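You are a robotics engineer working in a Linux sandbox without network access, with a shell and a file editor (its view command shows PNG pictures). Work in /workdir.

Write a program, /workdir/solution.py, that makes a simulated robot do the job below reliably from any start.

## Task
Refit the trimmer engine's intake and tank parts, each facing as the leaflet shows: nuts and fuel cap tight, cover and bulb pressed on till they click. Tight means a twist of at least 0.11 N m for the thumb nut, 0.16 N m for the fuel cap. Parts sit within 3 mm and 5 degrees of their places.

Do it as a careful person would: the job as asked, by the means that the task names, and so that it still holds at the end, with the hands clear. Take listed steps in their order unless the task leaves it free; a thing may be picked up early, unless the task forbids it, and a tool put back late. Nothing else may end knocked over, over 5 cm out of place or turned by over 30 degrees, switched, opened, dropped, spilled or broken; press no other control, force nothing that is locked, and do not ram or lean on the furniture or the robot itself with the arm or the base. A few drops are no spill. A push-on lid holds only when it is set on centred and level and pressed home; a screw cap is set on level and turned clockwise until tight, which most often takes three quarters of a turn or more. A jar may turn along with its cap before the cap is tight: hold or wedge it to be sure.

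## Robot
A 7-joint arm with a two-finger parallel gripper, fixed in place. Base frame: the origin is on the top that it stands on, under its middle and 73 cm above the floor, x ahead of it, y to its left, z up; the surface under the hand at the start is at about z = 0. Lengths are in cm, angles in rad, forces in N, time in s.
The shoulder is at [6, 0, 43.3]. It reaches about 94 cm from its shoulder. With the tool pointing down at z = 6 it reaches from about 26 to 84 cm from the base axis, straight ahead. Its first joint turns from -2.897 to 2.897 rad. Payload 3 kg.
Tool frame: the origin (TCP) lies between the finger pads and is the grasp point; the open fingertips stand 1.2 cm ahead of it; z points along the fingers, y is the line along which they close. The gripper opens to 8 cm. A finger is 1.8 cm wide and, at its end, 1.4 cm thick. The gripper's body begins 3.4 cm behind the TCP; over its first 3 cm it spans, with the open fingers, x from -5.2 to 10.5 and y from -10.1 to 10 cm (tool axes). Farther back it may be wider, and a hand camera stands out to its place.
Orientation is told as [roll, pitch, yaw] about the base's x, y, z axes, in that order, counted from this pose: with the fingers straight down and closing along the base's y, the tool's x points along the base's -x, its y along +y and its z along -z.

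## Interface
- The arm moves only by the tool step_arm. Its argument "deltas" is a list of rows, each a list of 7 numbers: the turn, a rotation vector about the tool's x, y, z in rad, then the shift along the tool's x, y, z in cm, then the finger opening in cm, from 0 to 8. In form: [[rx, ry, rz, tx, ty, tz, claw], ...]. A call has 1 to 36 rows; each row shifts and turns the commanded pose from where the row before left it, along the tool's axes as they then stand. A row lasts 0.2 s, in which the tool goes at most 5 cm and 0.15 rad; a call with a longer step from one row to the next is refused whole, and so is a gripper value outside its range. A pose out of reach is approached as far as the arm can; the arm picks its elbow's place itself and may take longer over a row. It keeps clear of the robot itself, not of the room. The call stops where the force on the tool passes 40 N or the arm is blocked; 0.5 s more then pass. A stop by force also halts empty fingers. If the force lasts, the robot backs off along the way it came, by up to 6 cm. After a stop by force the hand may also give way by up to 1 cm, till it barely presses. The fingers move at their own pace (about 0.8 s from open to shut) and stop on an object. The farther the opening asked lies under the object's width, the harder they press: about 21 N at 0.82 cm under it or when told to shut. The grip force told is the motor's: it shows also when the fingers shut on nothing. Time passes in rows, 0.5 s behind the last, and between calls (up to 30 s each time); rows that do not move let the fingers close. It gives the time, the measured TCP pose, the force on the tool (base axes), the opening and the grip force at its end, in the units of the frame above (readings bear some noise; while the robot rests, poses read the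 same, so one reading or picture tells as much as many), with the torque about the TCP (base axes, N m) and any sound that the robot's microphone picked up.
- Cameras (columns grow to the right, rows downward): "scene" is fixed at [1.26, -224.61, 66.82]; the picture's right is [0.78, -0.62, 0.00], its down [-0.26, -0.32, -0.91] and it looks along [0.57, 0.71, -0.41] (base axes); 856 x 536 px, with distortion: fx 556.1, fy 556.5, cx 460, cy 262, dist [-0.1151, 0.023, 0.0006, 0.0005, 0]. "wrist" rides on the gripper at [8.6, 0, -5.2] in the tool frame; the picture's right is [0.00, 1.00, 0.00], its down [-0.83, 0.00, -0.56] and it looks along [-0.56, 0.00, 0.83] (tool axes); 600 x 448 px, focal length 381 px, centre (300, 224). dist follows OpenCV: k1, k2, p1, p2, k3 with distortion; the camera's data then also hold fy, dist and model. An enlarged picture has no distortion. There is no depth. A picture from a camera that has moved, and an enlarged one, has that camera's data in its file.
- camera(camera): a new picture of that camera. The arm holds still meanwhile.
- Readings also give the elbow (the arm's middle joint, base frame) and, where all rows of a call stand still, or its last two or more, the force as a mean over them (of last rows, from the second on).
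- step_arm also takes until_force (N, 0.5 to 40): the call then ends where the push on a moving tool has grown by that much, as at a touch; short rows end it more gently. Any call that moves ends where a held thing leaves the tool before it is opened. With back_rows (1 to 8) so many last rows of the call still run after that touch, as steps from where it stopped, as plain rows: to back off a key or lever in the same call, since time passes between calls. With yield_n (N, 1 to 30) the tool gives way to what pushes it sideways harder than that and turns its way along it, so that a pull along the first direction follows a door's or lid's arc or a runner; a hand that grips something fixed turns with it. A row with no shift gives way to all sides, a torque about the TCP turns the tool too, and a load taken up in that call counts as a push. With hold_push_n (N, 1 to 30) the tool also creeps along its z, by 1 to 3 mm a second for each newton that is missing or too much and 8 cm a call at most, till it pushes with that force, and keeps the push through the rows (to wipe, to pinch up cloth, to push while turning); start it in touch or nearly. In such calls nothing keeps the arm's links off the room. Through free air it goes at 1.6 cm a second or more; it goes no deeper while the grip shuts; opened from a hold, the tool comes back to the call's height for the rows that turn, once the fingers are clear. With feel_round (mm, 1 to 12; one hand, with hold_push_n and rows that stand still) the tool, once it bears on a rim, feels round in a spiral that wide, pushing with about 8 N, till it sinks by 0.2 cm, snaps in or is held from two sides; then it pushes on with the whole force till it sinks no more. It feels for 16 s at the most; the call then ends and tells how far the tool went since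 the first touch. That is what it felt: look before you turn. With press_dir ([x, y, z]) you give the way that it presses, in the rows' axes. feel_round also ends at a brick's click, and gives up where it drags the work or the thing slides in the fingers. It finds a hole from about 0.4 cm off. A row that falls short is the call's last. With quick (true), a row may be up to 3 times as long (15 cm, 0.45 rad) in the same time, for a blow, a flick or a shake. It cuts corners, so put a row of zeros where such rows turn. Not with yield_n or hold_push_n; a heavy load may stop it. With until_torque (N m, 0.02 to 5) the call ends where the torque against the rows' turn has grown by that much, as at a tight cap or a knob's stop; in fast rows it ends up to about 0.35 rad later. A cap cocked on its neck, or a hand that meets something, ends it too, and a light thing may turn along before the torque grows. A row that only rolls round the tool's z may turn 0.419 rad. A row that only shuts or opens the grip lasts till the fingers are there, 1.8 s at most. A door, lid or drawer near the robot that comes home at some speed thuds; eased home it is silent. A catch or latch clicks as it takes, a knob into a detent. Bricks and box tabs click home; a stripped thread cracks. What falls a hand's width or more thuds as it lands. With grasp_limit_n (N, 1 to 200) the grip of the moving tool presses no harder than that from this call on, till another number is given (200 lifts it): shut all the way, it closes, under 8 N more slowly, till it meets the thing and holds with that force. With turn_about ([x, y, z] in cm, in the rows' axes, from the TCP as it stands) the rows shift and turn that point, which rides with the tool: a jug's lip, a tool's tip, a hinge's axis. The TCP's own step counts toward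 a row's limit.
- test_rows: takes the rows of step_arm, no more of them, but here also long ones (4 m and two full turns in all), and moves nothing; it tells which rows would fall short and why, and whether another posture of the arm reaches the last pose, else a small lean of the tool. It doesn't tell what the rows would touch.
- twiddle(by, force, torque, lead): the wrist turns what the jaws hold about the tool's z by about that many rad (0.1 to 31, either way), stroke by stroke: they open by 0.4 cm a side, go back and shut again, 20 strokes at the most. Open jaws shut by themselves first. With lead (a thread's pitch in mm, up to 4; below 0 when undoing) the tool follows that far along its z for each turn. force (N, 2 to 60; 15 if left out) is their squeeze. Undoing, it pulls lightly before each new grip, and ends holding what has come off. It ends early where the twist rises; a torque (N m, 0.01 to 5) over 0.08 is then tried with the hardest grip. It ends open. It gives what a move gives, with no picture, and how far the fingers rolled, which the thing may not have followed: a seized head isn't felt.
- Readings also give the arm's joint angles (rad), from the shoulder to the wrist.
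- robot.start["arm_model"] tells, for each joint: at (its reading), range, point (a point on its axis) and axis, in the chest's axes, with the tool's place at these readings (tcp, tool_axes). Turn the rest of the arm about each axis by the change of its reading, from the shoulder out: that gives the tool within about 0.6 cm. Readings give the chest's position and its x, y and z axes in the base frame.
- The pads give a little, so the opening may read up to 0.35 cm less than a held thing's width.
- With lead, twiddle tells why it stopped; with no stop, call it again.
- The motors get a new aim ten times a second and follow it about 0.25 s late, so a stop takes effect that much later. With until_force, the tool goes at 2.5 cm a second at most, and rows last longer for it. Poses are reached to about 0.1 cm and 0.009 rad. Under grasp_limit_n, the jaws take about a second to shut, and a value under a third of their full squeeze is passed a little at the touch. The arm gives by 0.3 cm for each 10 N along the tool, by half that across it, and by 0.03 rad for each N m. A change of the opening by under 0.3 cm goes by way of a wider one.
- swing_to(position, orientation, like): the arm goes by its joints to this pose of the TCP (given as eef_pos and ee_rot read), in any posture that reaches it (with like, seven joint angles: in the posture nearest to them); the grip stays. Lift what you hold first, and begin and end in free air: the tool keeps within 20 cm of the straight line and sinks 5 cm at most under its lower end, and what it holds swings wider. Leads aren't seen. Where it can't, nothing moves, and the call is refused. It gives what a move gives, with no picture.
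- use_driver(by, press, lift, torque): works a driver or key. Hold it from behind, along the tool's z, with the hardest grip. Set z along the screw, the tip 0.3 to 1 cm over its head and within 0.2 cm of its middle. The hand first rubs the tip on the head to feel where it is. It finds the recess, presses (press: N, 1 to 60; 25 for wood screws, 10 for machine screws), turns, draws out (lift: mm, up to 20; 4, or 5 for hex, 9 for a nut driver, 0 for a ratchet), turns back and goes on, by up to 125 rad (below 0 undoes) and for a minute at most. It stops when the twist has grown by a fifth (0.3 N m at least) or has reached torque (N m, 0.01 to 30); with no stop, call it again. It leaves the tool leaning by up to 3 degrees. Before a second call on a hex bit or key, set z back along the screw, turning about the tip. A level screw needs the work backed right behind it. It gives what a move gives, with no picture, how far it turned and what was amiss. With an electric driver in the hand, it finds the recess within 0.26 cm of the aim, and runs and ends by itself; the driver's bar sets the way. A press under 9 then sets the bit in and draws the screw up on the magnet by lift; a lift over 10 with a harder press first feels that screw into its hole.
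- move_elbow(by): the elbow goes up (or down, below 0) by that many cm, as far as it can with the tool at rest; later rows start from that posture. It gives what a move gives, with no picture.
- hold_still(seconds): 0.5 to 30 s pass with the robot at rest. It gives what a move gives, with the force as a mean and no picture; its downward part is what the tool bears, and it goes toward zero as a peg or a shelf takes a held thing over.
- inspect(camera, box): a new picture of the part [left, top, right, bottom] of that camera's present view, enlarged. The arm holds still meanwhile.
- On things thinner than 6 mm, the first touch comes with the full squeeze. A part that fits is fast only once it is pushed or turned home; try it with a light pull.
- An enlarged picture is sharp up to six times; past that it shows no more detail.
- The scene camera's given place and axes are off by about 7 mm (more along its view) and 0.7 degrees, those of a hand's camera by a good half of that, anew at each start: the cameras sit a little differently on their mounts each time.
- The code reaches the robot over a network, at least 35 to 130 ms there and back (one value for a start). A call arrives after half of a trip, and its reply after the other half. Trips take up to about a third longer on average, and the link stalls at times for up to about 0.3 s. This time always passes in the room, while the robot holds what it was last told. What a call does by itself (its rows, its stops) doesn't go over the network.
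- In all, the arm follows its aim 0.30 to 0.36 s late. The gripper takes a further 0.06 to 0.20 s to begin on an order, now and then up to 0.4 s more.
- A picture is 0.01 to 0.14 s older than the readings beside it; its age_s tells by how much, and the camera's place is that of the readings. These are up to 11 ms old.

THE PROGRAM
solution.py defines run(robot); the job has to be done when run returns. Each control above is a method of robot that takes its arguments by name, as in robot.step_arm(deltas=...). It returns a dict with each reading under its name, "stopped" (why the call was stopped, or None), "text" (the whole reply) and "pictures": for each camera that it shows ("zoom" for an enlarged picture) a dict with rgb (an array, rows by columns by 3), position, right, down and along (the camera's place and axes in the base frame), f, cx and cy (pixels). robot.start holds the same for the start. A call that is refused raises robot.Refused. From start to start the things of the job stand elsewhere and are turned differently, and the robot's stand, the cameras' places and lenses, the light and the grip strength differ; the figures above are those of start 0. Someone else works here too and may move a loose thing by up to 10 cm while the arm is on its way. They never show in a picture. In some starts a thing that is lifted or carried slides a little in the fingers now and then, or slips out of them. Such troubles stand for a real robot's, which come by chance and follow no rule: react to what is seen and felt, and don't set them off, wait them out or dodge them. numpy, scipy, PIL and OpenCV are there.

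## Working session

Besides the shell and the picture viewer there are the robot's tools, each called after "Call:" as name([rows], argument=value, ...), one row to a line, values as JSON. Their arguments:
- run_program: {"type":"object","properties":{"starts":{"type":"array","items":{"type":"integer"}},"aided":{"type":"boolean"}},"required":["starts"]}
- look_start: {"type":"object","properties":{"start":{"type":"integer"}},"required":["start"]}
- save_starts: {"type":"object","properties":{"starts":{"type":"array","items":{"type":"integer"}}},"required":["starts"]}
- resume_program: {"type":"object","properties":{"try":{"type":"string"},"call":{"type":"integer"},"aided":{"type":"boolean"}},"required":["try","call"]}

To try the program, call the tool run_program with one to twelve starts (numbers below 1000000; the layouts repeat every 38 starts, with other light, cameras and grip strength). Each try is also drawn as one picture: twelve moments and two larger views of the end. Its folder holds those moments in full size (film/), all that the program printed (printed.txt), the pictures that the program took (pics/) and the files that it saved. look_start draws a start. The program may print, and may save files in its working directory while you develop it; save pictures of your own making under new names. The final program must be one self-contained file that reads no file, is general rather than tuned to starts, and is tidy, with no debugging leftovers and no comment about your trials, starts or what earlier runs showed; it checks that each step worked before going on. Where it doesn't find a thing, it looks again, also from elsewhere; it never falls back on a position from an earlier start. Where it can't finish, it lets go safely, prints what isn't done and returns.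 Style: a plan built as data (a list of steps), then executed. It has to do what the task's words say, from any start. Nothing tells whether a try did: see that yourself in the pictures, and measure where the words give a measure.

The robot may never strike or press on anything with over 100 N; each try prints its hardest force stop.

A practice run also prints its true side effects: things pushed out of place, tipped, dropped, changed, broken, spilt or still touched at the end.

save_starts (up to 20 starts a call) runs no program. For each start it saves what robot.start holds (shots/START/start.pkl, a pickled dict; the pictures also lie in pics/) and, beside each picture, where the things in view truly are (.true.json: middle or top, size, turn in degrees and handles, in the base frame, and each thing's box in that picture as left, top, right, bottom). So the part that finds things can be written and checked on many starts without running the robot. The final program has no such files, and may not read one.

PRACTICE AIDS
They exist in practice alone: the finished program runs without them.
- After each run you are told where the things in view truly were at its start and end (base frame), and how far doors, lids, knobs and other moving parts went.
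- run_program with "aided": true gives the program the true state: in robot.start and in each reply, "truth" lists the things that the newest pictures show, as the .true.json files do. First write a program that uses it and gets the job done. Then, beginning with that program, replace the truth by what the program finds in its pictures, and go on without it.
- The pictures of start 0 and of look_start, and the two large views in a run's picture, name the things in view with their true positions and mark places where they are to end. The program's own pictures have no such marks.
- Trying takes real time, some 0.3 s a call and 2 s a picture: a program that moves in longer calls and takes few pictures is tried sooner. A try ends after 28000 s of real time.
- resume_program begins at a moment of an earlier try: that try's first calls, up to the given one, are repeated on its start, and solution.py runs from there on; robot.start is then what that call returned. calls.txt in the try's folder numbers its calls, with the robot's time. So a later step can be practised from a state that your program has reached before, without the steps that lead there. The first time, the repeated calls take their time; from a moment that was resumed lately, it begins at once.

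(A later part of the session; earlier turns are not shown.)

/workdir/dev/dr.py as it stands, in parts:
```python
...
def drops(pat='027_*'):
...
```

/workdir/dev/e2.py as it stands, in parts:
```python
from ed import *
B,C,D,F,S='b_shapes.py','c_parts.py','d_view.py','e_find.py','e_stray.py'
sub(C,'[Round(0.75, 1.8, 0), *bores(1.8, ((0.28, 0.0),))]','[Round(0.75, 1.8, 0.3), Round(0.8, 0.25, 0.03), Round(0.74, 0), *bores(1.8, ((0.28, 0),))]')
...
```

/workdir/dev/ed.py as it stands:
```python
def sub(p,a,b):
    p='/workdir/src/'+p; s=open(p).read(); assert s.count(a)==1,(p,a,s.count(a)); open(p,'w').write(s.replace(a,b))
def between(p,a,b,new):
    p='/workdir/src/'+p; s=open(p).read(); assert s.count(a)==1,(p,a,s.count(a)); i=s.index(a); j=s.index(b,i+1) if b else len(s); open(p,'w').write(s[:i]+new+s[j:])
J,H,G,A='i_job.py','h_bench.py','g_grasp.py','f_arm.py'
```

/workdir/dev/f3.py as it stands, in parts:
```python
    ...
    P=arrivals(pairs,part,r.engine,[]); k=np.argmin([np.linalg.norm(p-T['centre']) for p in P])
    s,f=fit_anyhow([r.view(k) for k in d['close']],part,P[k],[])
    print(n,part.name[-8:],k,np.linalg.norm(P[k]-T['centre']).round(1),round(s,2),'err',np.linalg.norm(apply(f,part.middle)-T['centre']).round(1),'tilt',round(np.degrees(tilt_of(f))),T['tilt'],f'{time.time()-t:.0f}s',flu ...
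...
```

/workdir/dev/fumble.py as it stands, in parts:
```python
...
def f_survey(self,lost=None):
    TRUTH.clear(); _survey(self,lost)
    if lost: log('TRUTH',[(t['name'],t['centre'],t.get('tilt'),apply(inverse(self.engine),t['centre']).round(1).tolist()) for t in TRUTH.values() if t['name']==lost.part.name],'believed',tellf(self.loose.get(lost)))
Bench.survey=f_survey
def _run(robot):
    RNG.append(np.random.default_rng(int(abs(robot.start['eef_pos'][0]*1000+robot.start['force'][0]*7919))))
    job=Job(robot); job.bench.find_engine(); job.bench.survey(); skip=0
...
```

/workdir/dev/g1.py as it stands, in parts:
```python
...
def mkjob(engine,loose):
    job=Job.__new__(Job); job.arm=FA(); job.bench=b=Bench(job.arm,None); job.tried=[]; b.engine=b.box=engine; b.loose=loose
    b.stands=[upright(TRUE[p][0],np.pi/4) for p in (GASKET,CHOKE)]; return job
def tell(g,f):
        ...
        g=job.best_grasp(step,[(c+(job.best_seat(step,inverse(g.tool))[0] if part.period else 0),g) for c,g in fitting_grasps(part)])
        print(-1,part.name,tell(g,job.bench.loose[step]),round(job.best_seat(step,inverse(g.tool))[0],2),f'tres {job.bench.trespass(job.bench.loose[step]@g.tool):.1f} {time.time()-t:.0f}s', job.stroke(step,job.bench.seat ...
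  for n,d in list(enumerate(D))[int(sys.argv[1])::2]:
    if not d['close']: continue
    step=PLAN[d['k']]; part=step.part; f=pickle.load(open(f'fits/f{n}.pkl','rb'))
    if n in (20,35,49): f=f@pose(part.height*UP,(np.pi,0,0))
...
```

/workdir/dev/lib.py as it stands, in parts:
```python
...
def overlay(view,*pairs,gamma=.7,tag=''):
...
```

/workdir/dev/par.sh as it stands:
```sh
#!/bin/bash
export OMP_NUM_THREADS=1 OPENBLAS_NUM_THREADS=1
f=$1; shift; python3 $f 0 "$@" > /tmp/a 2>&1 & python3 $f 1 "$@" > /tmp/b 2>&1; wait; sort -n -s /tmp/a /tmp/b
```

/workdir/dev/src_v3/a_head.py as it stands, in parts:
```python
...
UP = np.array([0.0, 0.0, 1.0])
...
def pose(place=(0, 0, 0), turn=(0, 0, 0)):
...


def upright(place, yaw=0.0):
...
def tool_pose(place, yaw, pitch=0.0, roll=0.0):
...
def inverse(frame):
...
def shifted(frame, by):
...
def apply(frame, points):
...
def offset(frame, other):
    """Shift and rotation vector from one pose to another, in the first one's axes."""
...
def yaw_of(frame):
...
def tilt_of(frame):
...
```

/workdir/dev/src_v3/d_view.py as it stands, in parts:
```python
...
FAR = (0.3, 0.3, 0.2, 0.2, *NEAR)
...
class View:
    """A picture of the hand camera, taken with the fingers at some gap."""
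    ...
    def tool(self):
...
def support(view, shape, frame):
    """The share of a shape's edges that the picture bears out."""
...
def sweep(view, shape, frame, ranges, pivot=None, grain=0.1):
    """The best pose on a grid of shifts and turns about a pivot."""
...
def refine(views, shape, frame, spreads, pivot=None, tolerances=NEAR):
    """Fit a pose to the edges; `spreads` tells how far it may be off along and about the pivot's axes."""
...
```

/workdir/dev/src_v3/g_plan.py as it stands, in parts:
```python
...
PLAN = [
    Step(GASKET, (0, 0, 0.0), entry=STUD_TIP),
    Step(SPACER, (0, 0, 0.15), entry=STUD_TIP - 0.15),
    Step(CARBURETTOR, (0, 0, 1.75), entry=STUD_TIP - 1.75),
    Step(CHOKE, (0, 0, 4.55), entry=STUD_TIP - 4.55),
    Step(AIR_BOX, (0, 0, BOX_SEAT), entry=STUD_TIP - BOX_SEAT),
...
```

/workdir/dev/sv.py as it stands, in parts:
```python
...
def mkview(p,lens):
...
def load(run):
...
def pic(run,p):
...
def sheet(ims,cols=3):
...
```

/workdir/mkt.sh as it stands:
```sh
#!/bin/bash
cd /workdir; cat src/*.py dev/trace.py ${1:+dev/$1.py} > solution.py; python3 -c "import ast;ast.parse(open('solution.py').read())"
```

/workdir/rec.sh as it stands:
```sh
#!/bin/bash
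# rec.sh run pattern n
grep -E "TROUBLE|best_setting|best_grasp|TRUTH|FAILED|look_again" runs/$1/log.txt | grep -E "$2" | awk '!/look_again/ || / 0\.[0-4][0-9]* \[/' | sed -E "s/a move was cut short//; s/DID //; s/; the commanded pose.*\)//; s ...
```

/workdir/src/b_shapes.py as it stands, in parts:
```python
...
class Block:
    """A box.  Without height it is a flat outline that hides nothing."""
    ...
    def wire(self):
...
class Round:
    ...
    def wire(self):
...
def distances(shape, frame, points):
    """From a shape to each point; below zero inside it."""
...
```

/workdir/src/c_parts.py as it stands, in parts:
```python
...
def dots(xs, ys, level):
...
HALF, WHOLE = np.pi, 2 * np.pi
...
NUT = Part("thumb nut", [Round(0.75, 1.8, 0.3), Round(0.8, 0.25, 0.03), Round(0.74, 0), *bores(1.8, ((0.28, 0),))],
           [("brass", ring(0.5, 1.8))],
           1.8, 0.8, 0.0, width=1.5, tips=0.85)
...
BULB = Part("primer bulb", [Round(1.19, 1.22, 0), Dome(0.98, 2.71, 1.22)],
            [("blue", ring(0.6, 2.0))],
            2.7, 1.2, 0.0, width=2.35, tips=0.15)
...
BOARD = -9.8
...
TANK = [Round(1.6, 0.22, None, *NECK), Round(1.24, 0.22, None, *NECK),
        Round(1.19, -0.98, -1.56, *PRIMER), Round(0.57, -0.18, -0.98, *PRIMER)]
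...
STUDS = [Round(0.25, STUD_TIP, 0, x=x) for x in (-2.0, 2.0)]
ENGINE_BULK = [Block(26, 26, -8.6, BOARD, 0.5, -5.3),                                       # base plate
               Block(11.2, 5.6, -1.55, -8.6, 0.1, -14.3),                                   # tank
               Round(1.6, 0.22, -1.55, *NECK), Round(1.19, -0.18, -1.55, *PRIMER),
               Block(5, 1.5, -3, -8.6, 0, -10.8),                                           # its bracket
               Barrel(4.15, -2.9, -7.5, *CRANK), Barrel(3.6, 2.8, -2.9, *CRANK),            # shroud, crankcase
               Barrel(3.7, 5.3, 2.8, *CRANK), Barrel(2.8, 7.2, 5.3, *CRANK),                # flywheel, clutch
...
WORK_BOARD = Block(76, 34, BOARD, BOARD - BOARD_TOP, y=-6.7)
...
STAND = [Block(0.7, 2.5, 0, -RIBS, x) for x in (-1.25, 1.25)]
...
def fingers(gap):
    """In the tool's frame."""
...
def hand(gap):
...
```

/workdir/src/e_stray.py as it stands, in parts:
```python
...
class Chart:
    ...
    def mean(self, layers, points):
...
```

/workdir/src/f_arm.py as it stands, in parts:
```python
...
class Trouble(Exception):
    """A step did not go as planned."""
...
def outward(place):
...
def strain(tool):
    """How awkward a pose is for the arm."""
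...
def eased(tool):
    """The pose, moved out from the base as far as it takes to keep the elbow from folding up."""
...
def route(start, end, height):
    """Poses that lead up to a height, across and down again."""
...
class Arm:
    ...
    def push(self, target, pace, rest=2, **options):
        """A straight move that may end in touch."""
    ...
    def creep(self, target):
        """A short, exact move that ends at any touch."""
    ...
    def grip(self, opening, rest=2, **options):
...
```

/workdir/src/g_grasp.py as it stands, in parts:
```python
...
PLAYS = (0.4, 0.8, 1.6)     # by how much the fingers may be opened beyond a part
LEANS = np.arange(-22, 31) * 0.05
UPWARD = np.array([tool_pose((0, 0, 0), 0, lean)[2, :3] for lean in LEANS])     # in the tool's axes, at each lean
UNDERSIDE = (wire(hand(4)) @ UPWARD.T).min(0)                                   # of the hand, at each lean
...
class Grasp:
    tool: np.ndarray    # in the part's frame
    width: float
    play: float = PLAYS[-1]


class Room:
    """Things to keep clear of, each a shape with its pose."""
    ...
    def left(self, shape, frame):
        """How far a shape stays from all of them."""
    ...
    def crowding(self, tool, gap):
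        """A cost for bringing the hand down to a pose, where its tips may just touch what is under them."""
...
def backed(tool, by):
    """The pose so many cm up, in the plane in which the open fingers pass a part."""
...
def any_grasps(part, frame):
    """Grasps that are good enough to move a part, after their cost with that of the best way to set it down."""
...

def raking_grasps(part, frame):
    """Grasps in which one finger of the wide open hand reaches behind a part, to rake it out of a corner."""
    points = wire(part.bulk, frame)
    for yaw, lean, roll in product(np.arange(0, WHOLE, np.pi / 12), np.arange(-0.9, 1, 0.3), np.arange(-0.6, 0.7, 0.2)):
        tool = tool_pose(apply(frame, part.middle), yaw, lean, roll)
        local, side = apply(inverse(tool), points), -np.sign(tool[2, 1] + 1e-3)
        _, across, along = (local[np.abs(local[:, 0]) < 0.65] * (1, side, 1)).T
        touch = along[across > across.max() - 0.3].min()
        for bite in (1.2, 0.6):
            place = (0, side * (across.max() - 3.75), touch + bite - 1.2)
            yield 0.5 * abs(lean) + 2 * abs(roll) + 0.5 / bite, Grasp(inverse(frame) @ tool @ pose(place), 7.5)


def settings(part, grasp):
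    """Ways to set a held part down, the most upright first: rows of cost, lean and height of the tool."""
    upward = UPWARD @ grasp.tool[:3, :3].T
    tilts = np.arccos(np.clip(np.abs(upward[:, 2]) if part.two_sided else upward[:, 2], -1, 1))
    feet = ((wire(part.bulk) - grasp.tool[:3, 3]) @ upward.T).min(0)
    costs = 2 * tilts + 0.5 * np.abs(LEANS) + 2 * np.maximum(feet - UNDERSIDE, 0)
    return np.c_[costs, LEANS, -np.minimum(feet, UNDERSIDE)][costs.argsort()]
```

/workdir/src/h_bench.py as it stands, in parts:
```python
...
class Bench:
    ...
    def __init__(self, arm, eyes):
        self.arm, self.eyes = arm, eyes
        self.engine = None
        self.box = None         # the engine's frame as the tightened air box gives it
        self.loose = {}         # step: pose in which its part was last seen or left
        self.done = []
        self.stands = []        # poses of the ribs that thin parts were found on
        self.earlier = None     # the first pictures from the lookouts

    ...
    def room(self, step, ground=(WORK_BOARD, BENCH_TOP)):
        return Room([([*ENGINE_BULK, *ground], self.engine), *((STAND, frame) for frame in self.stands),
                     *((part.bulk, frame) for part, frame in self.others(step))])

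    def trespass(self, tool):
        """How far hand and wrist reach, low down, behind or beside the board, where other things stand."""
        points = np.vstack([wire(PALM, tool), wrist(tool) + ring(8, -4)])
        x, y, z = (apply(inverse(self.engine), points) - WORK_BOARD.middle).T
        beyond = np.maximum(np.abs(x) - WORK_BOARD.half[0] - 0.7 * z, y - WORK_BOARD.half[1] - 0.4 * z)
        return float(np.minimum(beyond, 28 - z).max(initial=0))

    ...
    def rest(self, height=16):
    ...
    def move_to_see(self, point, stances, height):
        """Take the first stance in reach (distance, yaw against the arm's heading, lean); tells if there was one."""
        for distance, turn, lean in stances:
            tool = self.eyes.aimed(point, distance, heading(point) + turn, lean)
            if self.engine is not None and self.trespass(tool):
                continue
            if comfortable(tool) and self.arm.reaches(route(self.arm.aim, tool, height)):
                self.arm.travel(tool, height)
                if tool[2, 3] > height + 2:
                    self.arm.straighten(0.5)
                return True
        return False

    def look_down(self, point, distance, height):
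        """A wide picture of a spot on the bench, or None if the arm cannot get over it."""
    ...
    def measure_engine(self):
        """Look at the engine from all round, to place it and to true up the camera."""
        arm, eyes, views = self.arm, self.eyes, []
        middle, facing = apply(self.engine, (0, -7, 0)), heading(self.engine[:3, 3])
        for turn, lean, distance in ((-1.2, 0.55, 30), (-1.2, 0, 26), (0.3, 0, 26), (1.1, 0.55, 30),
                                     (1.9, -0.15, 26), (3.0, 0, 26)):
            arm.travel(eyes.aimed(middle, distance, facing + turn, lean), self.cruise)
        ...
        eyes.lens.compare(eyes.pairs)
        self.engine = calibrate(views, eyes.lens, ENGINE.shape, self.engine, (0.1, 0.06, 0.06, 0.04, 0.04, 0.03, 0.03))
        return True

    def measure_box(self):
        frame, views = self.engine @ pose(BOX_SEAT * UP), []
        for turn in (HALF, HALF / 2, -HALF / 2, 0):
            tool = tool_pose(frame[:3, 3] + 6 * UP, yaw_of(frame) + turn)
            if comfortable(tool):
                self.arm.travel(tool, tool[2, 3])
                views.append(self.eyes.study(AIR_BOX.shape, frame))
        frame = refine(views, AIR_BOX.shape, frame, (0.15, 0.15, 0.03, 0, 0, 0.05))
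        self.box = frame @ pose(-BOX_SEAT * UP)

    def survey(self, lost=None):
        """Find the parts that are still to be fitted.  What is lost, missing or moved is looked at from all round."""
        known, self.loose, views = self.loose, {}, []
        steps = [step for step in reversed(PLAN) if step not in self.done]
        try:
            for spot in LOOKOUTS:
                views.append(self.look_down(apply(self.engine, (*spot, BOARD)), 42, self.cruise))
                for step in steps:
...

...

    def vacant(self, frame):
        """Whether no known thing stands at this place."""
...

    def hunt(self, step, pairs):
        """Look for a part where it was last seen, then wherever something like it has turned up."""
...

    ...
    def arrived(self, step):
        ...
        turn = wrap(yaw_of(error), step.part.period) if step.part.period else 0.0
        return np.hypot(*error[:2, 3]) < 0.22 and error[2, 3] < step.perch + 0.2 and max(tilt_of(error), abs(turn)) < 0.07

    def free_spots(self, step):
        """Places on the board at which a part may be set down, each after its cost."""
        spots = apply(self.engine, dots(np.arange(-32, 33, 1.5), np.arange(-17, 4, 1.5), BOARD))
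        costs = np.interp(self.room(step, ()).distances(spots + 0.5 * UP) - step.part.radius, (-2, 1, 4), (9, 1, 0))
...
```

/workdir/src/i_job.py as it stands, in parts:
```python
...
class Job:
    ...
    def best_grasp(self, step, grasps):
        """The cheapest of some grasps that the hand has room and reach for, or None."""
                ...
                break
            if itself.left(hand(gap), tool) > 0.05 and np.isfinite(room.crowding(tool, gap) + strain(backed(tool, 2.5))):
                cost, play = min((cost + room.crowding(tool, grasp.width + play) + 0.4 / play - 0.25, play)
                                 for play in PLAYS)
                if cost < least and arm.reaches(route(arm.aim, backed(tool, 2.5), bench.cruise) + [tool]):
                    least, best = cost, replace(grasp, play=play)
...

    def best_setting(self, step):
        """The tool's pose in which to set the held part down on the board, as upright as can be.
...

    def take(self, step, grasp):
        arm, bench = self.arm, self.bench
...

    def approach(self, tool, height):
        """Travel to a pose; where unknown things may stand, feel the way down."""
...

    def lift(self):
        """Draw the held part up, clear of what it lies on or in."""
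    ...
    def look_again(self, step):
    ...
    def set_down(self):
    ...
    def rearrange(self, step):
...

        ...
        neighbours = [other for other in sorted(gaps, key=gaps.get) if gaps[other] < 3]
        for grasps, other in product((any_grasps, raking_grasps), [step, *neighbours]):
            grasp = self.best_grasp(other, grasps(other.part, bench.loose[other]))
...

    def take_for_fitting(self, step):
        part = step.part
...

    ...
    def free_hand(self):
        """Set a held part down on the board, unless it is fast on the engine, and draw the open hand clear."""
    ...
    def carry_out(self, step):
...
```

```bash
cd /workdir/dev && cat > e_now.py <<'E'
from ed import *
sub(G,'''    costs = 2 * tilts + 0.5 * np.abs(LEANS) + 2 * np.maximum(feet - UNDERSIDE, 0)
''','''    topples = tilts > 0.7 * np.arctan2(part.width, part.height)
    costs = 2 * tilts + topples + 0.5 * np.abs(LEANS) + 2 * np.maximum(feet - UNDERSIDE, 0)
''')
sub(H,'''        return np.hypot(*error[:2, 3]) < 0.22 and error[2, 3] < step.perch + 0.2 and max(tilt_of(error), abs(turn)) < 0.07
''','''        square = max(tilt_of(error), abs(turn)) < 0.07
        return square and np.hypot(*error[:2, 3]) < 0.22 and error[2, 3] < step.perch + 0.2
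''')
sub(J,'''            if itself.left(hand(gap), tool) > 0.05 and np.isfinite(room.crowding(tool, gap) + strain(backed(tool, 2.5))):
''','''            above = backed(tool, 2.5)
            if itself.left(hand(gap), tool) > 0.05 and np.isfinite(room.crowding(tool, gap) + strain(above)):
''')
sub(J,'route(arm.aim, backed(tool, 2.5), bench.cruise)','route(arm.aim, above, bench.cruise)')
E
python3 e_now.py; sed -i 's/P\[k\],\[\])/P[k],[],np.eye(4))/' f3.py; cat > g3.py <<'E'
from g1 import *
cases=[(k,t,y) for k,t in ((6,90),(10,90),(9,103),(2,180),(2,90)) for y in (0,90,180,270)]
for n,(k,t,y) in list(enumerate(cases))[int(sys.argv[1])::2]:
    step=PLAN[k]; part=step.part
    f=upright((45,-2,0),np.radians(y))@pose(turn=(0,np.radians(t),0)); f[2,3]=1.2-wire(part.bulk,f)[:,2].min()
    job=mkjob(E0,{step:f}); job.bench.done=PLAN[:k]; t0=time.time()
    g=job.best_grasp(step,any_grasps(part,f)); s='NONE'
    if g:
        job.held=inverse(g.tool); job.arm.gap=g.width; tool=job.best_setting(step); fr=tool@job.held
        s=tell(g,f)+f' at {g.tool[:3,3].round(1)} -> tilt {np.degrees(tilt_of(fr)):.0f} top {fr[:3,2]@outward(fr[:3,3]):.1f} drop {wire(part.bulk,fr)[:,2].min()-1.2:.1f} '+tell(Grasp(tool,0),np.eye(4))[9:]
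    print(n,part.name[-6:],t,y,s,f'{time.time()-t0:.0f}s',flush=True)
E
./par.sh g3.py
```

```text
0 mb nut 90 0 w1.5 p0.8 yaw-3.9 roll-0.26 lean-0.20 at [-1.1 -0.3  1.4] -> tilt 27 top -0.3 drop -0.0  yaw-1.6 roll-0.00 lean0.90 5s
1 mb nut 90 90 w1.5 p1.6 yaw0.8 roll-0.00 lean0.20 at [-0.7  0.   1.1] -> tilt 53 top -0.8 drop -0.0  yaw-3.5 roll0.00 lean-0.45 7s
2 mb nut 90 180 w1.5 p1.6 yaw-0.8 roll-0.00 lean-0.40 at [-0.6  0.   1.8] -> tilt 16 top -0.2 drop -0.0  yaw-1.6 roll-0.00 lean0.90 3s
3 mb nut 90 270 w1.5 p1.6 yaw0.8 roll0.00 lean-0.20 at [-0.6 -0.   1.6] -> tilt 27 top -0.3 drop -0.0  yaw-1.6 roll-0.00 lean0.90 4s
4 r bulb 90 0 w2.4 p1.6 yaw-3.9 roll-0.26 lean-0.50 at [-1.2 -0.3  1. ] -> tilt 16 top -0.1 drop -0.0  yaw0.8 roll-0.00 lean0.80 4s
5 r bulb 90 90 w2.4 p1.6 yaw0.8 roll-0.26 lean0.50 at [-1.2  0.3  1. ] -> tilt 33 top -0.5 drop 0.0  yaw-3.5 roll0.00 lean-0.50 6s
6 r bulb 90 180 w2.4 p1.6 yaw-0.8 roll-0.00 lean-0.40 at [-0.6  0.   1.6] -> tilt 16 top -0.2 drop 0.0  yaw-1.6 roll-0.00 lean0.90 3s
7 r bulb 90 270 w2.4 p1.6 yaw0.8 roll0.00 lean-0.30 at [-0.6 -0.   1.5] -> tilt 21 top -0.3 drop -0.0  yaw-1.6 roll-0.00 lean0.90 4s
8 rainer 103 0 w3.1 p1.6 yaw2.3 roll-0.25 lean-0.40 at [-0.8 -0.2  1.4] -> tilt 29 top -0.3 drop -0.0  yaw-1.6 roll-0.00 lean0.90 4s
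9 rainer 103 90 w3.1 p1.6 yaw0.8 roll-0.25 lean0.30 at [-0.8  0.2  1.3] -> tilt 58 top -0.8 drop -0.0  yaw-3.5 roll0.00 lean-0.50 6s
10 rainer 103 180 w3.1 p1.6 yaw-0.8 roll-0.00 lean-0.50 at [-0.9  0.   2.3] -> tilt 17 top -0.2 drop -0.0  yaw-1.6 roll-0.00 lean1.00 3s
11 rainer 103 270 w3.1 p1.6 yaw0.8 roll0.25 lean-0.50 at [-0.8  0.2  2.3] -> tilt 17 top -0.2 drop -0.0  yaw-1.6 roll-0.00 lean1.00 3s
12 rettor 180 0 w5.4 p1.6 yaw0.8 roll0.00 lean-0.40 at [-0.  -1.8 -0.3] -> tilt 83 top -0.6 drop -0.0  yaw-1.6 roll0.00 lean1.30 2s
13 rettor 180 90 w5.4 p1.6 yaw-0.8 roll0.00 lean-0.60 at [-0.   1.7 -0.4] -> tilt 71 top -0.6 drop 0.0  yaw-1.6 roll0.00 lean1.30 2s
14 rettor 180 180 w5.4 p1.6 yaw0.8 roll0.00 lean-0.40 at [-0.   1.3 -0.6] -> tilt 83 top -0.6 drop -0.0  yaw-1.6 roll0.00 lean1.30 2s
15 rettor 180 270 w5.4 p1.6 yaw-0.8 roll0.00 lean-0.60 at [-0.  -1.6 -0.5] -> tilt 77 top -0.6 drop -0.0  yaw-1.6 roll-0.00 lean1.20 2s
16 rettor 90 0 w3.9 p1.6 yaw-3.9 roll0.00 lean-0.00 at [-2.4  0.   2.4] -> tilt 18 top -0.2 drop -0.0  yaw-1.6 roll0.00 lean1.25 2s
17 rettor 90 90 w3.9 p1.6 yaw-2.4 roll-0.00 lean0.20 at [-1.7 -0.   2.5] -> tilt 27 top -0.3 drop -0.0  yaw-1.6 roll0.00 lean1.30 2s
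18 rettor 90 180 w5.8 p1.6 yaw-0.8 roll0.00 lean-0.60 at [-0.7 -0.3  1.9] -> tilt 4 top -0.0 drop -0.0  yaw-2.0 roll-0.00 lean0.90 2s
19 rettor 90 270 w5.8 p1.6 yaw0.8 roll-0.00 lean-0.40 at [-0.5 -0.3  2.2] -> tilt 10 top -0.1 drop -0.0  yaw-2.0 roll-0.00 lean1.00 2s
```

```bash
cd /workdir && for r in 031_start11 031_start15 031_start13; do echo $r; grep -E "TROUBLE|DID survey|TRUTH" runs/$r/log.txt | grep -A2 -E "TROUBLE.*(nut|carb)" | head -6 | sed -E "s/\('[a-z ]*',/(/g" | cut -c1-200; done; sed -n '520,530p' runs/031_start11/calls.txt | cut -c1-100
```

```text
031_start11
TROUBLE set_on thumb nut a move was cut short (fumbled) call 520
DID survey thumb nut  call 699
TRUTH [( [60.3, 19.6, 3.3], 0, [9.5, -10.5, -7.7]), ( [47.6, 21.7, 17.7], 0, [2.0, -0.0, 6.7])] believed [60.31, 19.56, 2.37] yaw -85 tilt 1
TROUBLE take thumb nut it is not where it was last seen call 704
DID survey thumb nut  call 880
TRUTH [( [60.3, 19.6, 3.3], 0, [9.5, -10.5, -7.7]), ( [47.6, 21.7, 17.7], 0, [2.0, -0.0, 6.7])] believed [60.32, 19.57, 2.38] yaw -43 tilt 0
031_start15
TROUBLE take carburettor it is not where it was last seen call 177
DID survey carburettor  call 275
TRUTH [( [32.0, -14.2, 2.6], 0, [-34.4, -14.4, -8.4])] believed [31.86, -14.08, 1.2] yaw 48 tilt 0
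TROUBLE set_on carburettor a move was cut short (fumbled) call 288
DID survey carburettor  call 410
TRUTH [( [46.4, 20.1, 14.1], 0, [0.0, -0.3, 3.1])] believed [46.22, 20.25, 12.71] yaw 45 tilt 0
031_start13
TROUBLE set_on carburettor a move was cut short (fumbled) call 177
DID survey carburettor  call 389
TRUTH [( [36.7, -3.9, 2.6], 180, [-23.8, -10.4, -8.4])] believed [36.65, -4.22, 1.18] yaw 170 tilt 1
--
TROUBLE set_on thumb nut a move was cut short (fumbled) call 663
DID survey thumb nut  call 741
520 762.5 s step_arm
521 763.9 s step_arm
522 767.3 s step_arm
523 767.3 s test_rows
524 769.1 s step_arm
525 770.8 s step_arm
526 770.9 s test_rows
527 771.0 s test_rows
528 773.9 s step_arm
529 774.0 s camera
530 774.9 s test_rows
```

```bash
cd /workdir && cat > dev/resume_t.py <<'E'
def _run(robot):
    RUN,K='@RUN@',@K@
    job=Job(robot); b=job.bench
    R,P,L,engine,box=pickle.load(open(f'/workdir/runs/{RUN}/rec.pkl','rb')); job.eyes.lens.__dict__.update(L); b.engine=engine
    f=open(f'/workdir/runs/{RUN}/pics.pkl','rb'); first=min(x[2] for x in R if x[0]=='spot')-1; b.earlier=[]
    for p in P[first:]:
        f.seek(p); p=pickle.load(f)
        if p['f']<1.01*job.eyes.first.focal: b.earlier.append(View(dict(p,rgb=cv2.imdecode(p['rgb'],1)),job.eyes.lens,p['gap']))
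        if len(b.earlier)==8: break
    b.stands=[upright(p,np.pi/4) for p in ((38.01,-14.99,3.0),(43.19,-9.84,3.0))]
    b.done=PLAN[:K]; job.arm.opening=0; job.free_hand(); b.survey(lost=PLAN[K])
    try: job.carry_out(PLAN[K])
    except Trouble as t: print('FAILED',t)
E
cat > mkr.sh <<'E'
#!/bin/bash
cd /workdir; (sed 's/SHARE=0.45/SHARE=0/; s/RNG=\[\]/RNG=[np.random.default_rng(0)]/' dev/fumble.py; sed "s/@RUN@/$1/; s/@K@/$2/" dev/resume_t.py; echo "ATTEMPTS=${3:-3}") > dev/resume.py; ./mkt.sh resume
E
chmod +x mkr.sh; ./mkr.sh 031_start11 6
```

```text
(no output)
```

Call:
resume_program(try="031_start11", call=520, aided=true)

```text
start 11: the program ran to its end; ended at 1234 s after 387 calls; force stops 0; side effects: none; picture: runs/032_start11/film.png
truly, at the start (base frame, cm): intake gasket middle [38.0, -15.0, 3.1], turned 45.0 degrees; spacer block middle [37.5, 0.0, 2.0], turned 45.0 degrees; carburettor middle [29.2, -8.0, 2.6], turned 45.0 degrees; choke plate middle [44.2, -8.8, 3.8], turned 45.0 degrees; air box middle [25.5, 4.2, 1.9], turned 45.0 degrees; air filter middle [68.9, 30.8, 2.2], turned 45.0 degrees; fuel strainer middle [83.4, 30.4, 2.5], turned 45.0 degrees; thumb nut middle [73.2, 20.2, 2.1], turned 45.0 degrees; thumb nut middle [77.4, 24.4, 2.1], turned 45.0 degrees; filter cover middle [61.5, 38.9, 2.6], turned 45.0 degrees; fuel cap middle [77.8, 38.2, 2.7], turned 45.0 degrees; primer bulb middle [71.1, 44.9, 2.6], turned 45.0 degrees; trimmer engine middle [50.4, 16.8, 9.5], turned 45.0 degrees; brown work board middle [50.9, 15.6, 1.5], turned 45.0 degrees
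truly, at the end (base frame, cm): intake gasket middle [44.2, 20.6, 11.1], turned 49.0 degrees; spacer block middle [44.2, 20.7, 12.0], turned 49.0 degrees; carburettor middle [44.4, 20.5, 14.1], turned 49.0 degrees; choke plate middle [45.1, 21.7, 16.3], turned 49.0 degrees; air box middle [44.2, 20.7, 16.7], turned 49.0 degrees; air filter middle [68.9, 30.8, 2.2], turned 45.0 degrees; fuel strainer middle [83.4, 30.4, 2.5], turned 45.0 degrees; thumb nut middle [59.0, 21.8, 3.3], turned 123.0 degrees; thumb nut middle [45.5, 22.2, 17.7], turned 50.0 degrees; filter cover middle [61.5, 38.9, 2.6], turned 45.0 degrees; fuel cap middle [77.8, 38.2, 2.7], turned 45.0 degrees; primer bulb middle [71.1, 44.9, 2.6], turned 45.0 degrees; trimmer engine middle [48.6, 17.5, 9.5], turned 49.0 degrees; brown work board middle [50.9, 15.6, 1.5], turned 45.0 degrees; leaflet middle [36.6, 43.5, 13.3], turned 42.0 degrees
thumb nut: a move was cut short (stopped in row 7: the held thing left the tool; the commanded pose is now the measured one)
thumb nut: there is no way to get hold of it
thumb nut: there is no way to get hold of it
FAILED the thumb nut could not be fitted
```

```bash
cd /workdir; n=$(grep -n "DID best_grasp.*w7" runs/032_start11/log.txt | head -1 | cut -d: -f1); sed -n "$n,$((n+20))p" runs/032_start11/log.txt | sed -E 's/ q \[[^]]*\]//; s/, /,/g' | cut -c1-230; ./rec.sh 032_start11 nut 8
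```

```text
DID best_grasp thumb nut  w7.50 play1.6 [59.6,22.6,4.6] yaw0.52 roll0.00 lean0.60
    . 990.0 [59.71,22.43,9.15] [-0.005,0.599,0.517] F [0.19,0.07,-0.77] T [-0.01,0.01,0.01] g 7.99 0.0 
SEE look_again thumb nut pic 62 0.43 [60.317 19.568  2.354] yaw 180.0 tilt 0.4
    . 994.3 [59.68,22.42,6.19] [-0.005,0.599,0.517] F [0.12,0.21,-0.05] T [-0.03,0.0,0.02] g 7.99 0.1 
SEE look_again thumb nut pic 63 0.38 [60.312 19.561  2.357] yaw 180.0 tilt 0.4
    . 997.2 [59.63,22.59,4.52] [-0.005,0.599,0.517] F [-0.15,0.17,-0.23] T [0.03,0.02,0.0] g 7.99 0.0 
    . 999.1 [60.03,22.31,4.67] [-0.004,0.592,0.527] F [8.14,-3.92,-0.82] T [-0.01,-0.06,0.08] g 1.41 33.7 
DID take thumb nut  
    . 1001.3 [59.66,22.61,6.8] [0.001,0.599,0.529] F [-0.05,-0.28,0.42] T [-0.03,0.0,-0.04] g 0.01 26.0 ['stopped in row 7: the held thing left the tool; the commanded pose is now the measured one']
TROUBLE rearrange thumb nut a move was cut short (stopped in row 7: the held thing left the tool; the commanded pose is now the measured one) call 187
    . 1002.6 [59.66,22.61,6.79] [0.001,0.599,0.529] F [0.08,0.06,0.04] T [0.02,0.0,-0.01] g 0.99 0.0 
    . 1006.0 [59.65,22.59,9.79] [0.001,0.599,0.529] F [0.23,0.03,-0.24] T [-0.01,-0.03,-0.01] g 0.99 0.0 
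    . 1009.4 [50.99,15.34,26.85] [-0.002,0.0,0.623] F [-0.24,-0.22,-0.13] T [-0.01,0.03,-0.01] g 0.99 0.1 
    . 1011.2 [50.99,15.34,26.84] [-0.002,0.0,0.623] F [-0.05,-0.23,0.1] T [0.01,-0.02,0.0] g 8.01 0.1 
DID free_hand   
    . 1014.3 [35.18,-1.67,34.1] [-0.002,0.499,-0.056] F [-0.56,-0.7,0.13] T [-0.04,0.01,-0.02] g 8.01 0.0 
    . 1017.8 [51.37,-3.89,34.22] [0.002,0.503,-0.08] F [0.56,-0.15,0.2] T [-0.01,0.0,0.05] g 8.01 0.1 
SEE spot thumb nut pic 66 0.1 [68.521 26.308  1.158] yaw -0.0 tilt 0.0
    . 1022.0 [33.57,14.37,34.27] [-0.002,0.499,0.477] F [-0.51,0.62,-0.41] T [-0.02,-0.02,0.02] g 8.01 0.1 
SEE spot fuel cap pic 68 0.25 [11.001 21.429  1.157] yaw 0.0 tilt 0.0
SEE spot primer bulb pic 69 0.25 [28.702 31.663  1.158] yaw -0.0 tilt 0.0
TRUTH [(0,[9.5,-10.5,-7.7]),(0,[2.0,-0.0,6.7])] ~ [60.32,19.57,2.35] yaw 180 tilt 0
grasp nut  w7.50 play1.6 [59.6,22.6,4.6] yaw0.52 roll0.00 lean0.60
SEE look_again nut pic 62 0.43 [60.317 19.568  2.354] yaw 180.0 tilt 0.4
SEE look_again nut pic 63 0.38 [60.312 19.561  2.357] yaw 180.0 tilt 0.4
TROUBLE rearrange nut  (stopped in row 7: the held thing left the tool call 187
TRUTH [(0,[10.1,-8.0,-7.7]),(0,[0.9,1.8,6.7])] ~ [58.94,21.75,2.38] yaw 138 tilt 0
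TROUBLE rearrange nut there is no way to get hold of it call 275
TRUTH [(0,[10.1,-8.0,-7.7]),(0,[0.9,1.8,6.7])] ~ [58.94,21.76,2.41] yaw 0 tilt 0
```

```bash
cd /workdir/dev && cat > p1.py <<'E'
from sv import *
PL=[ENGINE_BULK[0]]
def fit(v,f):
    f=sweep(v,PL,f,(10,10,0,0,0,0.3),f@pose(PL[0].middle),0.4)
    f=refine([v],PL,f,(1,1,0,0,0,0.1),tolerances=FAR); return f,support(v,PL,f)
def wides(run,r):
    for n,p in enumerate(r.pics):
        q=pic(run,p)
        if q['f']<420 and n>20:
            a=np.array(q['along']); c=np.array(q['position']); hit=c+a*(1.2-c[2])/a[2]
            if np.linalg.norm(hit-apply(r.engine,(0,-7,BOARD)))<2: yield n,mkview(q,r.lens)
ims=[]
runs=[f.split('/')[-2] for f in sorted(glob.glob('/workdir/runs/03[12]*/rec.pkl'))]
for run in runs[int(sys.argv[1])::2]:
    r=load(run); W=list(wides(run,r))[:7]
    if run.startswith('032'): r0=load('031_start11'); W=[next(wides('031_start11',r0))]+W
    t=time.time(); F=[fit(v,r.engine) for n,v in W]
    O=np.array([offset(r.engine,f@inverse(F[0][0])@r.engine) for f,s in F[1:]])
    print(run,'bias',offset(r.engine,F[0][0])[[0,1,5]].round(3),'max',np.abs(O).max(0)[[0,1,5]].round(3),'sup',round(min(s for f,s in F),2),f'{(time.time()-t)/len(W):.1f}s')
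    if run.startswith('032'):
        for f,s in F[1:]: e=f@inverse(F[0][0])@r.engine; print(run,e[:3,3].round(2),np.degrees(yaw_of(e)).round(2))
        sheet([overlay(v,(PL,f)) for (n,v),(f,s) in list(zip(W,F))[1:3]],2)
E
./par.sh p1.py
```

```text
031_start0 bias [ 0.01   0.027 -0.   ] max [0.038 0.044 0.001] sup 0.46 0.6s
031_start12 bias [0.041 0.027 0.   ] max [0.037 0.024 0.001] sup 0.49 0.6s
031_start15 bias [ 0.026  0.064 -0.   ] max [0.039 0.044 0.001] sup 0.5 0.6s
031_start18 bias [0.031 0.078 0.   ] max [0.036 0.042 0.   ] sup 0.49 0.6s
031_start4 bias [0.012 0.028 0.   ] max [0.048 0.013 0.   ] sup 0.49 0.7s
031_start11 bias [0.034 0.055 0.   ] max [0.024 0.018 0.   ] sup 0.5 0.7s
031_start13 bias [0.025 0.03  0.   ] max [0.025 8.035 0.003] sup 0.45 0.7s
031_start17 bias [0.032 0.047 0.001] max [0.016 0.028 0.001] sup 0.49 0.6s
031_start19 bias [ 0.049  0.01  -0.001] max [0.078 0.028 0.002] sup 0.45 0.7s
031_start8 bias [0.082 0.077 0.   ] max [0.049 0.034 0.001] sup 0.46 0.7s
032_start11 bias [0.034 0.055 0.   ] max [1.15  1.654 0.074] sup 0.51 0.7s
032_start11 [44.19 20.64 10.96] 49.24
032_start11 [44.2  20.66 10.96] 49.24
```

View /workdir/pics/m.png

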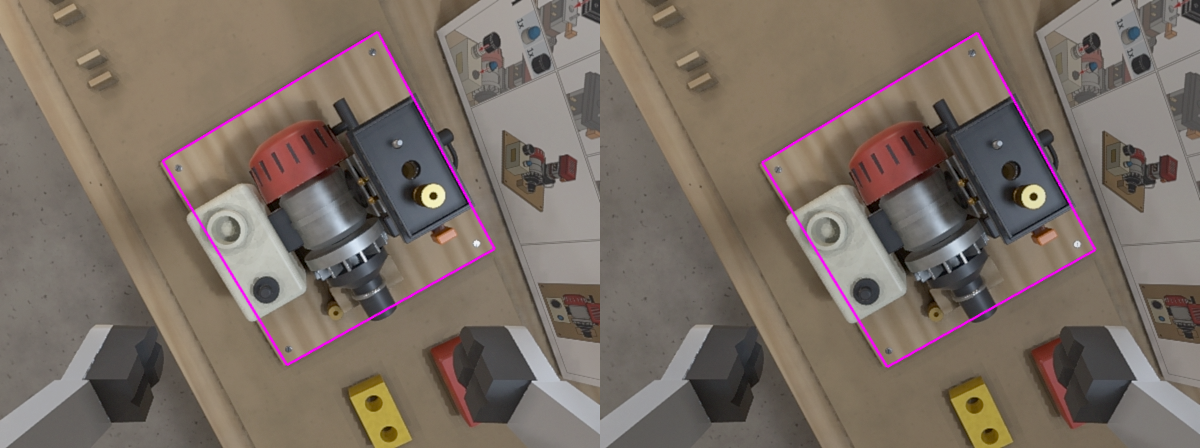

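```bash
cd /workdir/dev && cat > e_now.py <<'E'
from ed import *
sub('c_parts.py','''ENGINE_BULK = [Block(26, 26, -8.6, BOARD, 0.5, -5.3),                                       # base plate
''','''BASE_PLATE = Block(26, 26, -8.6, BOARD, 0.53, -5.25)
ENGINE_BULK = [BASE_PLATE,
''')
sub(H,'''        self.engine = None
''','''        self.engine = None
        self.site = None        # the engine's frame as first found, in which the board and the bench are told
''')
sub(H,'''        return Room([([*ENGINE_BULK, *ground], self.engine), *((STAND, frame) for frame in self.stands),
''','''        return Room([(ENGINE_BULK, self.engine), *(([piece], self.site) for piece in ground),
                     *((STAND, frame) for frame in self.stands),
''')
sub(H,'apply(inverse(self.engine), points) - WORK_BOARD','apply(inverse(self.site), points) - WORK_BOARD')
sub(H,'if self.engine is not None and self.trespass','if self.site is not None and self.trespass')
sub(H,'''0.04, 0.04, 0.03, 0.03))
        return True
''','''0.04, 0.04, 0.03, 0.03))
        self.site = self.engine
        return True

    def follow_engine(self):
        """The engine stands loose on the board: see whether it has slid."""
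        view, shape = self.look_down(apply(self.engine, BASE_PLATE.middle), 42, self.cruise), [BASE_PLATE, *TANK]
        if view:
            pivot = self.engine @ pose(BASE_PLATE.middle)
            frames = [sweep(view, shape, self.engine, (by, by, 0, 0, 0, by / 30), pivot, 0.3) for by in (0, 3, 10)]
            frames = [refine([view], shape, frame, (1, 1, 0, 0, 0, 0.1), tolerances=FAR) for frame in frames]
            frame = frames[np.argmax(np.add([support(view, shape, frame) for frame in frames], (0.08, 0.04, 0)))]
            if np.abs(wire(shape, frame) - wire(shape, self.engine)).max() > 0.25:
                self.box = None if self.box is None else frame @ inverse(self.engine) @ self.box
                self.engine = frame
''')
sub(H,'''        known, self.loose, views = self.loose, {}, []
''','''        if lost:
            self.follow_engine()
        known, self.loose, views = self.loose, {}, []
''')
sub(H,'self.look_down(apply(self.engine, (*spot, BOARD))','self.look_down(apply(self.site, (*spot, BOARD))')
sub(H,'spots = apply(self.engine, dots(','spots = apply(self.site, dots(')
sub(G,'''    play: float = PLAYS[-1]
''','''    play: float = PLAYS[-1]
    rake: tuple = ()    # if given, the fingers stay open and the hand is shifted by this
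''')
between(G,'def raking_grasps','def settings','''def raking_grasps(part, frame, room):
    """Poses in which one finger of the open hand stands behind a part, to rake it out of a corner."""
    middle, points = apply(frame, part.middle), wire(part.bulk, frame)
    for angle in np.arange(0, WHOLE, np.pi / 12):
        track = upright(middle, angle)
        way = track[:3, 0]
        if min(room.left(part.bulk, shifted(frame, by * way + 0.1 * UP)) for by in range(1, RAKE + 1)) < -0.1:
            continue
        confined = -room.distances(np.array([middle + RAKE * way + 5 * UP]))[0]
        local = apply(inverse(track), points)
        for quarter, lean, roll, finger in product(range(4), np.arange(-3, 6) / 5, np.arange(-3, 4) / 5, (0, 2)):
            tool = tool_pose((0, 0, 0), quarter * np.pi / 2, lean, roll)
            tip = wire([fingers(8)[finger]], tool)
            for bite, aside in product((1.2, 0.7), (0, -0.6, 0.6)):
                low = tip[tip[:, 2] < tip[:, 2].min() + bite]
                place = local[:, 0].min() - 0.25, aside, local[:, 2].max() - bite
                place -= np.array([low[:, 0].max(), low[:, 1].mean(), low[:, 2].min()])
                cost = 0.5 * (confined + abs(lean) + abs(aside) + 1 / bite) + abs(roll)
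                yield cost, Grasp(inverse(frame) @ track @ shifted(tool, place), 8 - PLAYS[0], rake=(*RAKE * way,))


''')
sub(G,'''LEANS = np''','''RAKE = 4                    # how far a part is raked
LEANS = np''')
sub(J,'''            above = backed(tool, 2.5)
            if itself.left(hand(gap), tool) > 0.05 and np.isfinite(room.crowding(tool, gap) + strain(above)):
''','''            above = backed(tool, 2.5)
            way = [shifted(tool, by) for by in np.linspace(0, grasp.rake, 4)] if grasp.rake else [tool]
            free = all(np.isfinite(room.crowding(there, gap)) for there in way)
            if free and itself.left(hand(gap), tool) > 0.05 and np.isfinite(strain(above)):
''')
sub(J,'bench.cruise) + [tool]):','bench.cruise) + way):')
between(J,'    def take(','    def approach(','''    def reach_for(self, step, grasp):
        """Bring the open hand to a grasp, looking again on the way; tells whether its tips touch anything."""
        arm, bench = self.arm, self.bench
        frame = bench.loose[step]
        tool = frame @ grasp.tool
        self.tried.append(tool)
        clear = wire(step.part.bulk, frame)[:, 2].max() - wire(fingers(grasp.width), tool)[:, 2].min() + 0.5
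        arm.opening = round(min(grasp.width + grasp.play, 8.0), 2)
        self.approach(backed(tool, clear + 3), bench.cruise)
        if not grasp.rake:
            arm.creep(eased(backed(self.look_again(step) @ grasp.tool, clear)))
            tool = self.look_again(step) @ grasp.tool
        touches = bench.room(step).left(hand(arm.opening), tool) < 0.1
        arm.creep(backed(tool, 0.6 * touches))
        if touches:
            arm.push(backed(tool, -0.2), 0.03, until_force=2, yield_n=8)
        return touches

    def take(self, step, grasp):
        """Close the fingers on a part; gently, where they might drag or scrape something else."""
        arm, bench = self.arm, self.bench
        if self.reach_for(step, grasp) or bench.on_engine(bench.loose[step]):
            arm.grip(0, rest=10, grasp_limit_n=7, yield_n=4)
        arm.grip(0, grasp_limit_n=200)
        self.holding, self.held = step, inverse(arm.tool) @ bench.loose[step]
        if arm.gap < 0.1:
            raise Trouble("the fingers closed on nothing")

    def rake(self, step, grasp):
        arm = self.arm
        if self.reach_for(step, grasp):
            arm.push(backed(arm.aim, 0.2), 0.1)
        start = arm.place
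        arm.push(shifted(arm.aim, grasp.rake), 0.12, until_force=4)
        self.bench.loose[step] = shifted(self.bench.loose[step], arm.place - start)
        arm.push(backed(arm.aim, 4), 0.3, yield_n=3)

''')
between(J,'        for grasps, other in product((any','    def take_for_fitting','''        for raking, other in product((False, True), [step, *neighbours]):
            part, frame = other.part, bench.loose[other]
            grasps = raking_grasps(part, frame, bench.room(other)) if raking else any_grasps(part, frame)
            grasp = self.best_grasp(other, grasps)
            if not grasp:
                continue
            if raking:
                self.rake(other, grasp)
            else:
                self.take(other, grasp)
                self.lift()
                self.set_down()
            bench.rest()
            return bench.survey(lost=other)
        raise Trouble("there is no way to get hold of it")

''')
between(H,'    def vacant(','    def hunt(','''    def on_engine(self, frame):
        return distances([BASE_PLATE], self.engine, [[*frame[:2, 3], self.engine[2, 3] + BOARD]])[0] < 0.01

    def vacant(self, frame):
        """Whether no known thing stands at this place."""
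        return not self.on_engine(frame) and all(np.linalg.norm((frame - other)[:2, 3]) > step.part.width / 2 + 0.5
                                                 for step, other in self.loose.items())

''')
E
python3 e_now.py; sed -i 's/b.engine=b.box=engine/b.engine=b.site=b.box=engine/' g1.py; sed -i 's/b.engine=engine/b.engine=b.site=engine/' resume_t.py; cat > g2.py <<'E'
from g1 import *
D=list(drops()); C=[]
for n,d in enumerate(D):
    if d['close'] and d['part'] in (NUT,BULB):
        f=pickle.load(open(f'fits/f{n}.pkl','rb')); c=apply(inverse(E0),f[:3,3])
        if abs(c[0])<13 and c[2]<-5: C.append((PLAN[d['k']],f))
C.append((PLAN[6],upright((60.31,19.56,2.37))))
side=lambda x,y,a: E0@upright((x,y,-7.82),a)@pose(turn=(0,np.pi/2,0))@pose((0,0,-.9))
C+=[(PLAN[6],side(8.3,-10.7,a)) for a in (0,1.57)]+[(PLAN[6],side(6.6,-13,1.57)),(PLAN[6],side(6.5,-10.6,0)),(PLAN[6],side(7,-2.6,0)),(PLAN[6],side(-5,-11,0))]
C+=[(PLAN[9],E0@pose((7.4,-11.3,-8.6))),(PLAN[11],E0@pose((8,-11.9,-8.6))),(PLAN[10],E0@pose((7.1,-11,-8.6)))]
for n,(step,f) in list(enumerate(C))[int(sys.argv[1])::2]:
    job=mkjob(E0,{step:f}); t=time.time(); job.bench.done=PLAN[:PLAN.index(step)]
    g=job.best_grasp(step,any_grasps(step.part,f)) or job.best_grasp(step,raking_grasps(step.part,f,job.bench.room(step)))
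    print(n,step.part.name,apply(inverse(E0)@f,step.part.middle).round(1),round(np.degrees(tilt_of(f))),g and tell(g,f),g and g.rake and (g.rake@E0[:3,:3]).round(1),f'{time.time()-t:.0f}s',flush=True)
E
timeout 570 ./par.sh g2.py
```

```text
0 thumb nut [ 11.5 -10.7  -7.7] 0 w1.6 p1.6 yaw-0.5 roll-0.00 lean0.40 () 9s
1 thumb nut [11.6 -9.6 -7.7] 1 w1.6 p1.6 yaw-3.6 roll0.01 lean-0.30 () 13s
2 primer bulb [  8.8 -11.9  -7.2] 1 w7.6 p0.8 yaw-0.6 roll-0.13 lean0.81 [ 2.8 -2.8  0. ] 41s
3 thumb nut [  9.5 -10.5  -7.7] 0 w7.6 p1.6 yaw-0.3 roll0.26 lean0.84 [ 4. -0.  0.] 59s
4 thumb nut [  8.3 -10.7  -7.8] 90 None None 53s
5 thumb nut [  8.3 -10.7  -7.8] 90 None None 48s
6 thumb nut [  6.6 -13.   -7.8] 90 None None 55s
7 thumb nut [  6.5 -10.6  -7.8] 90 None None 36s
8 thumb nut [ 7.  -2.6 -7.8] 90 None None 40s
9 thumb nut [ -5.  -11.   -7.8] 90 None None 16s
10 fuel strainer [  7.4 -11.3  -7.4] 0 None None 40s
11 fuel cap [  8.  -11.9  -7.2] 0 None None 41s
12 primer bulb [  7.1 -11.   -7.2] 0 None None 43s
```

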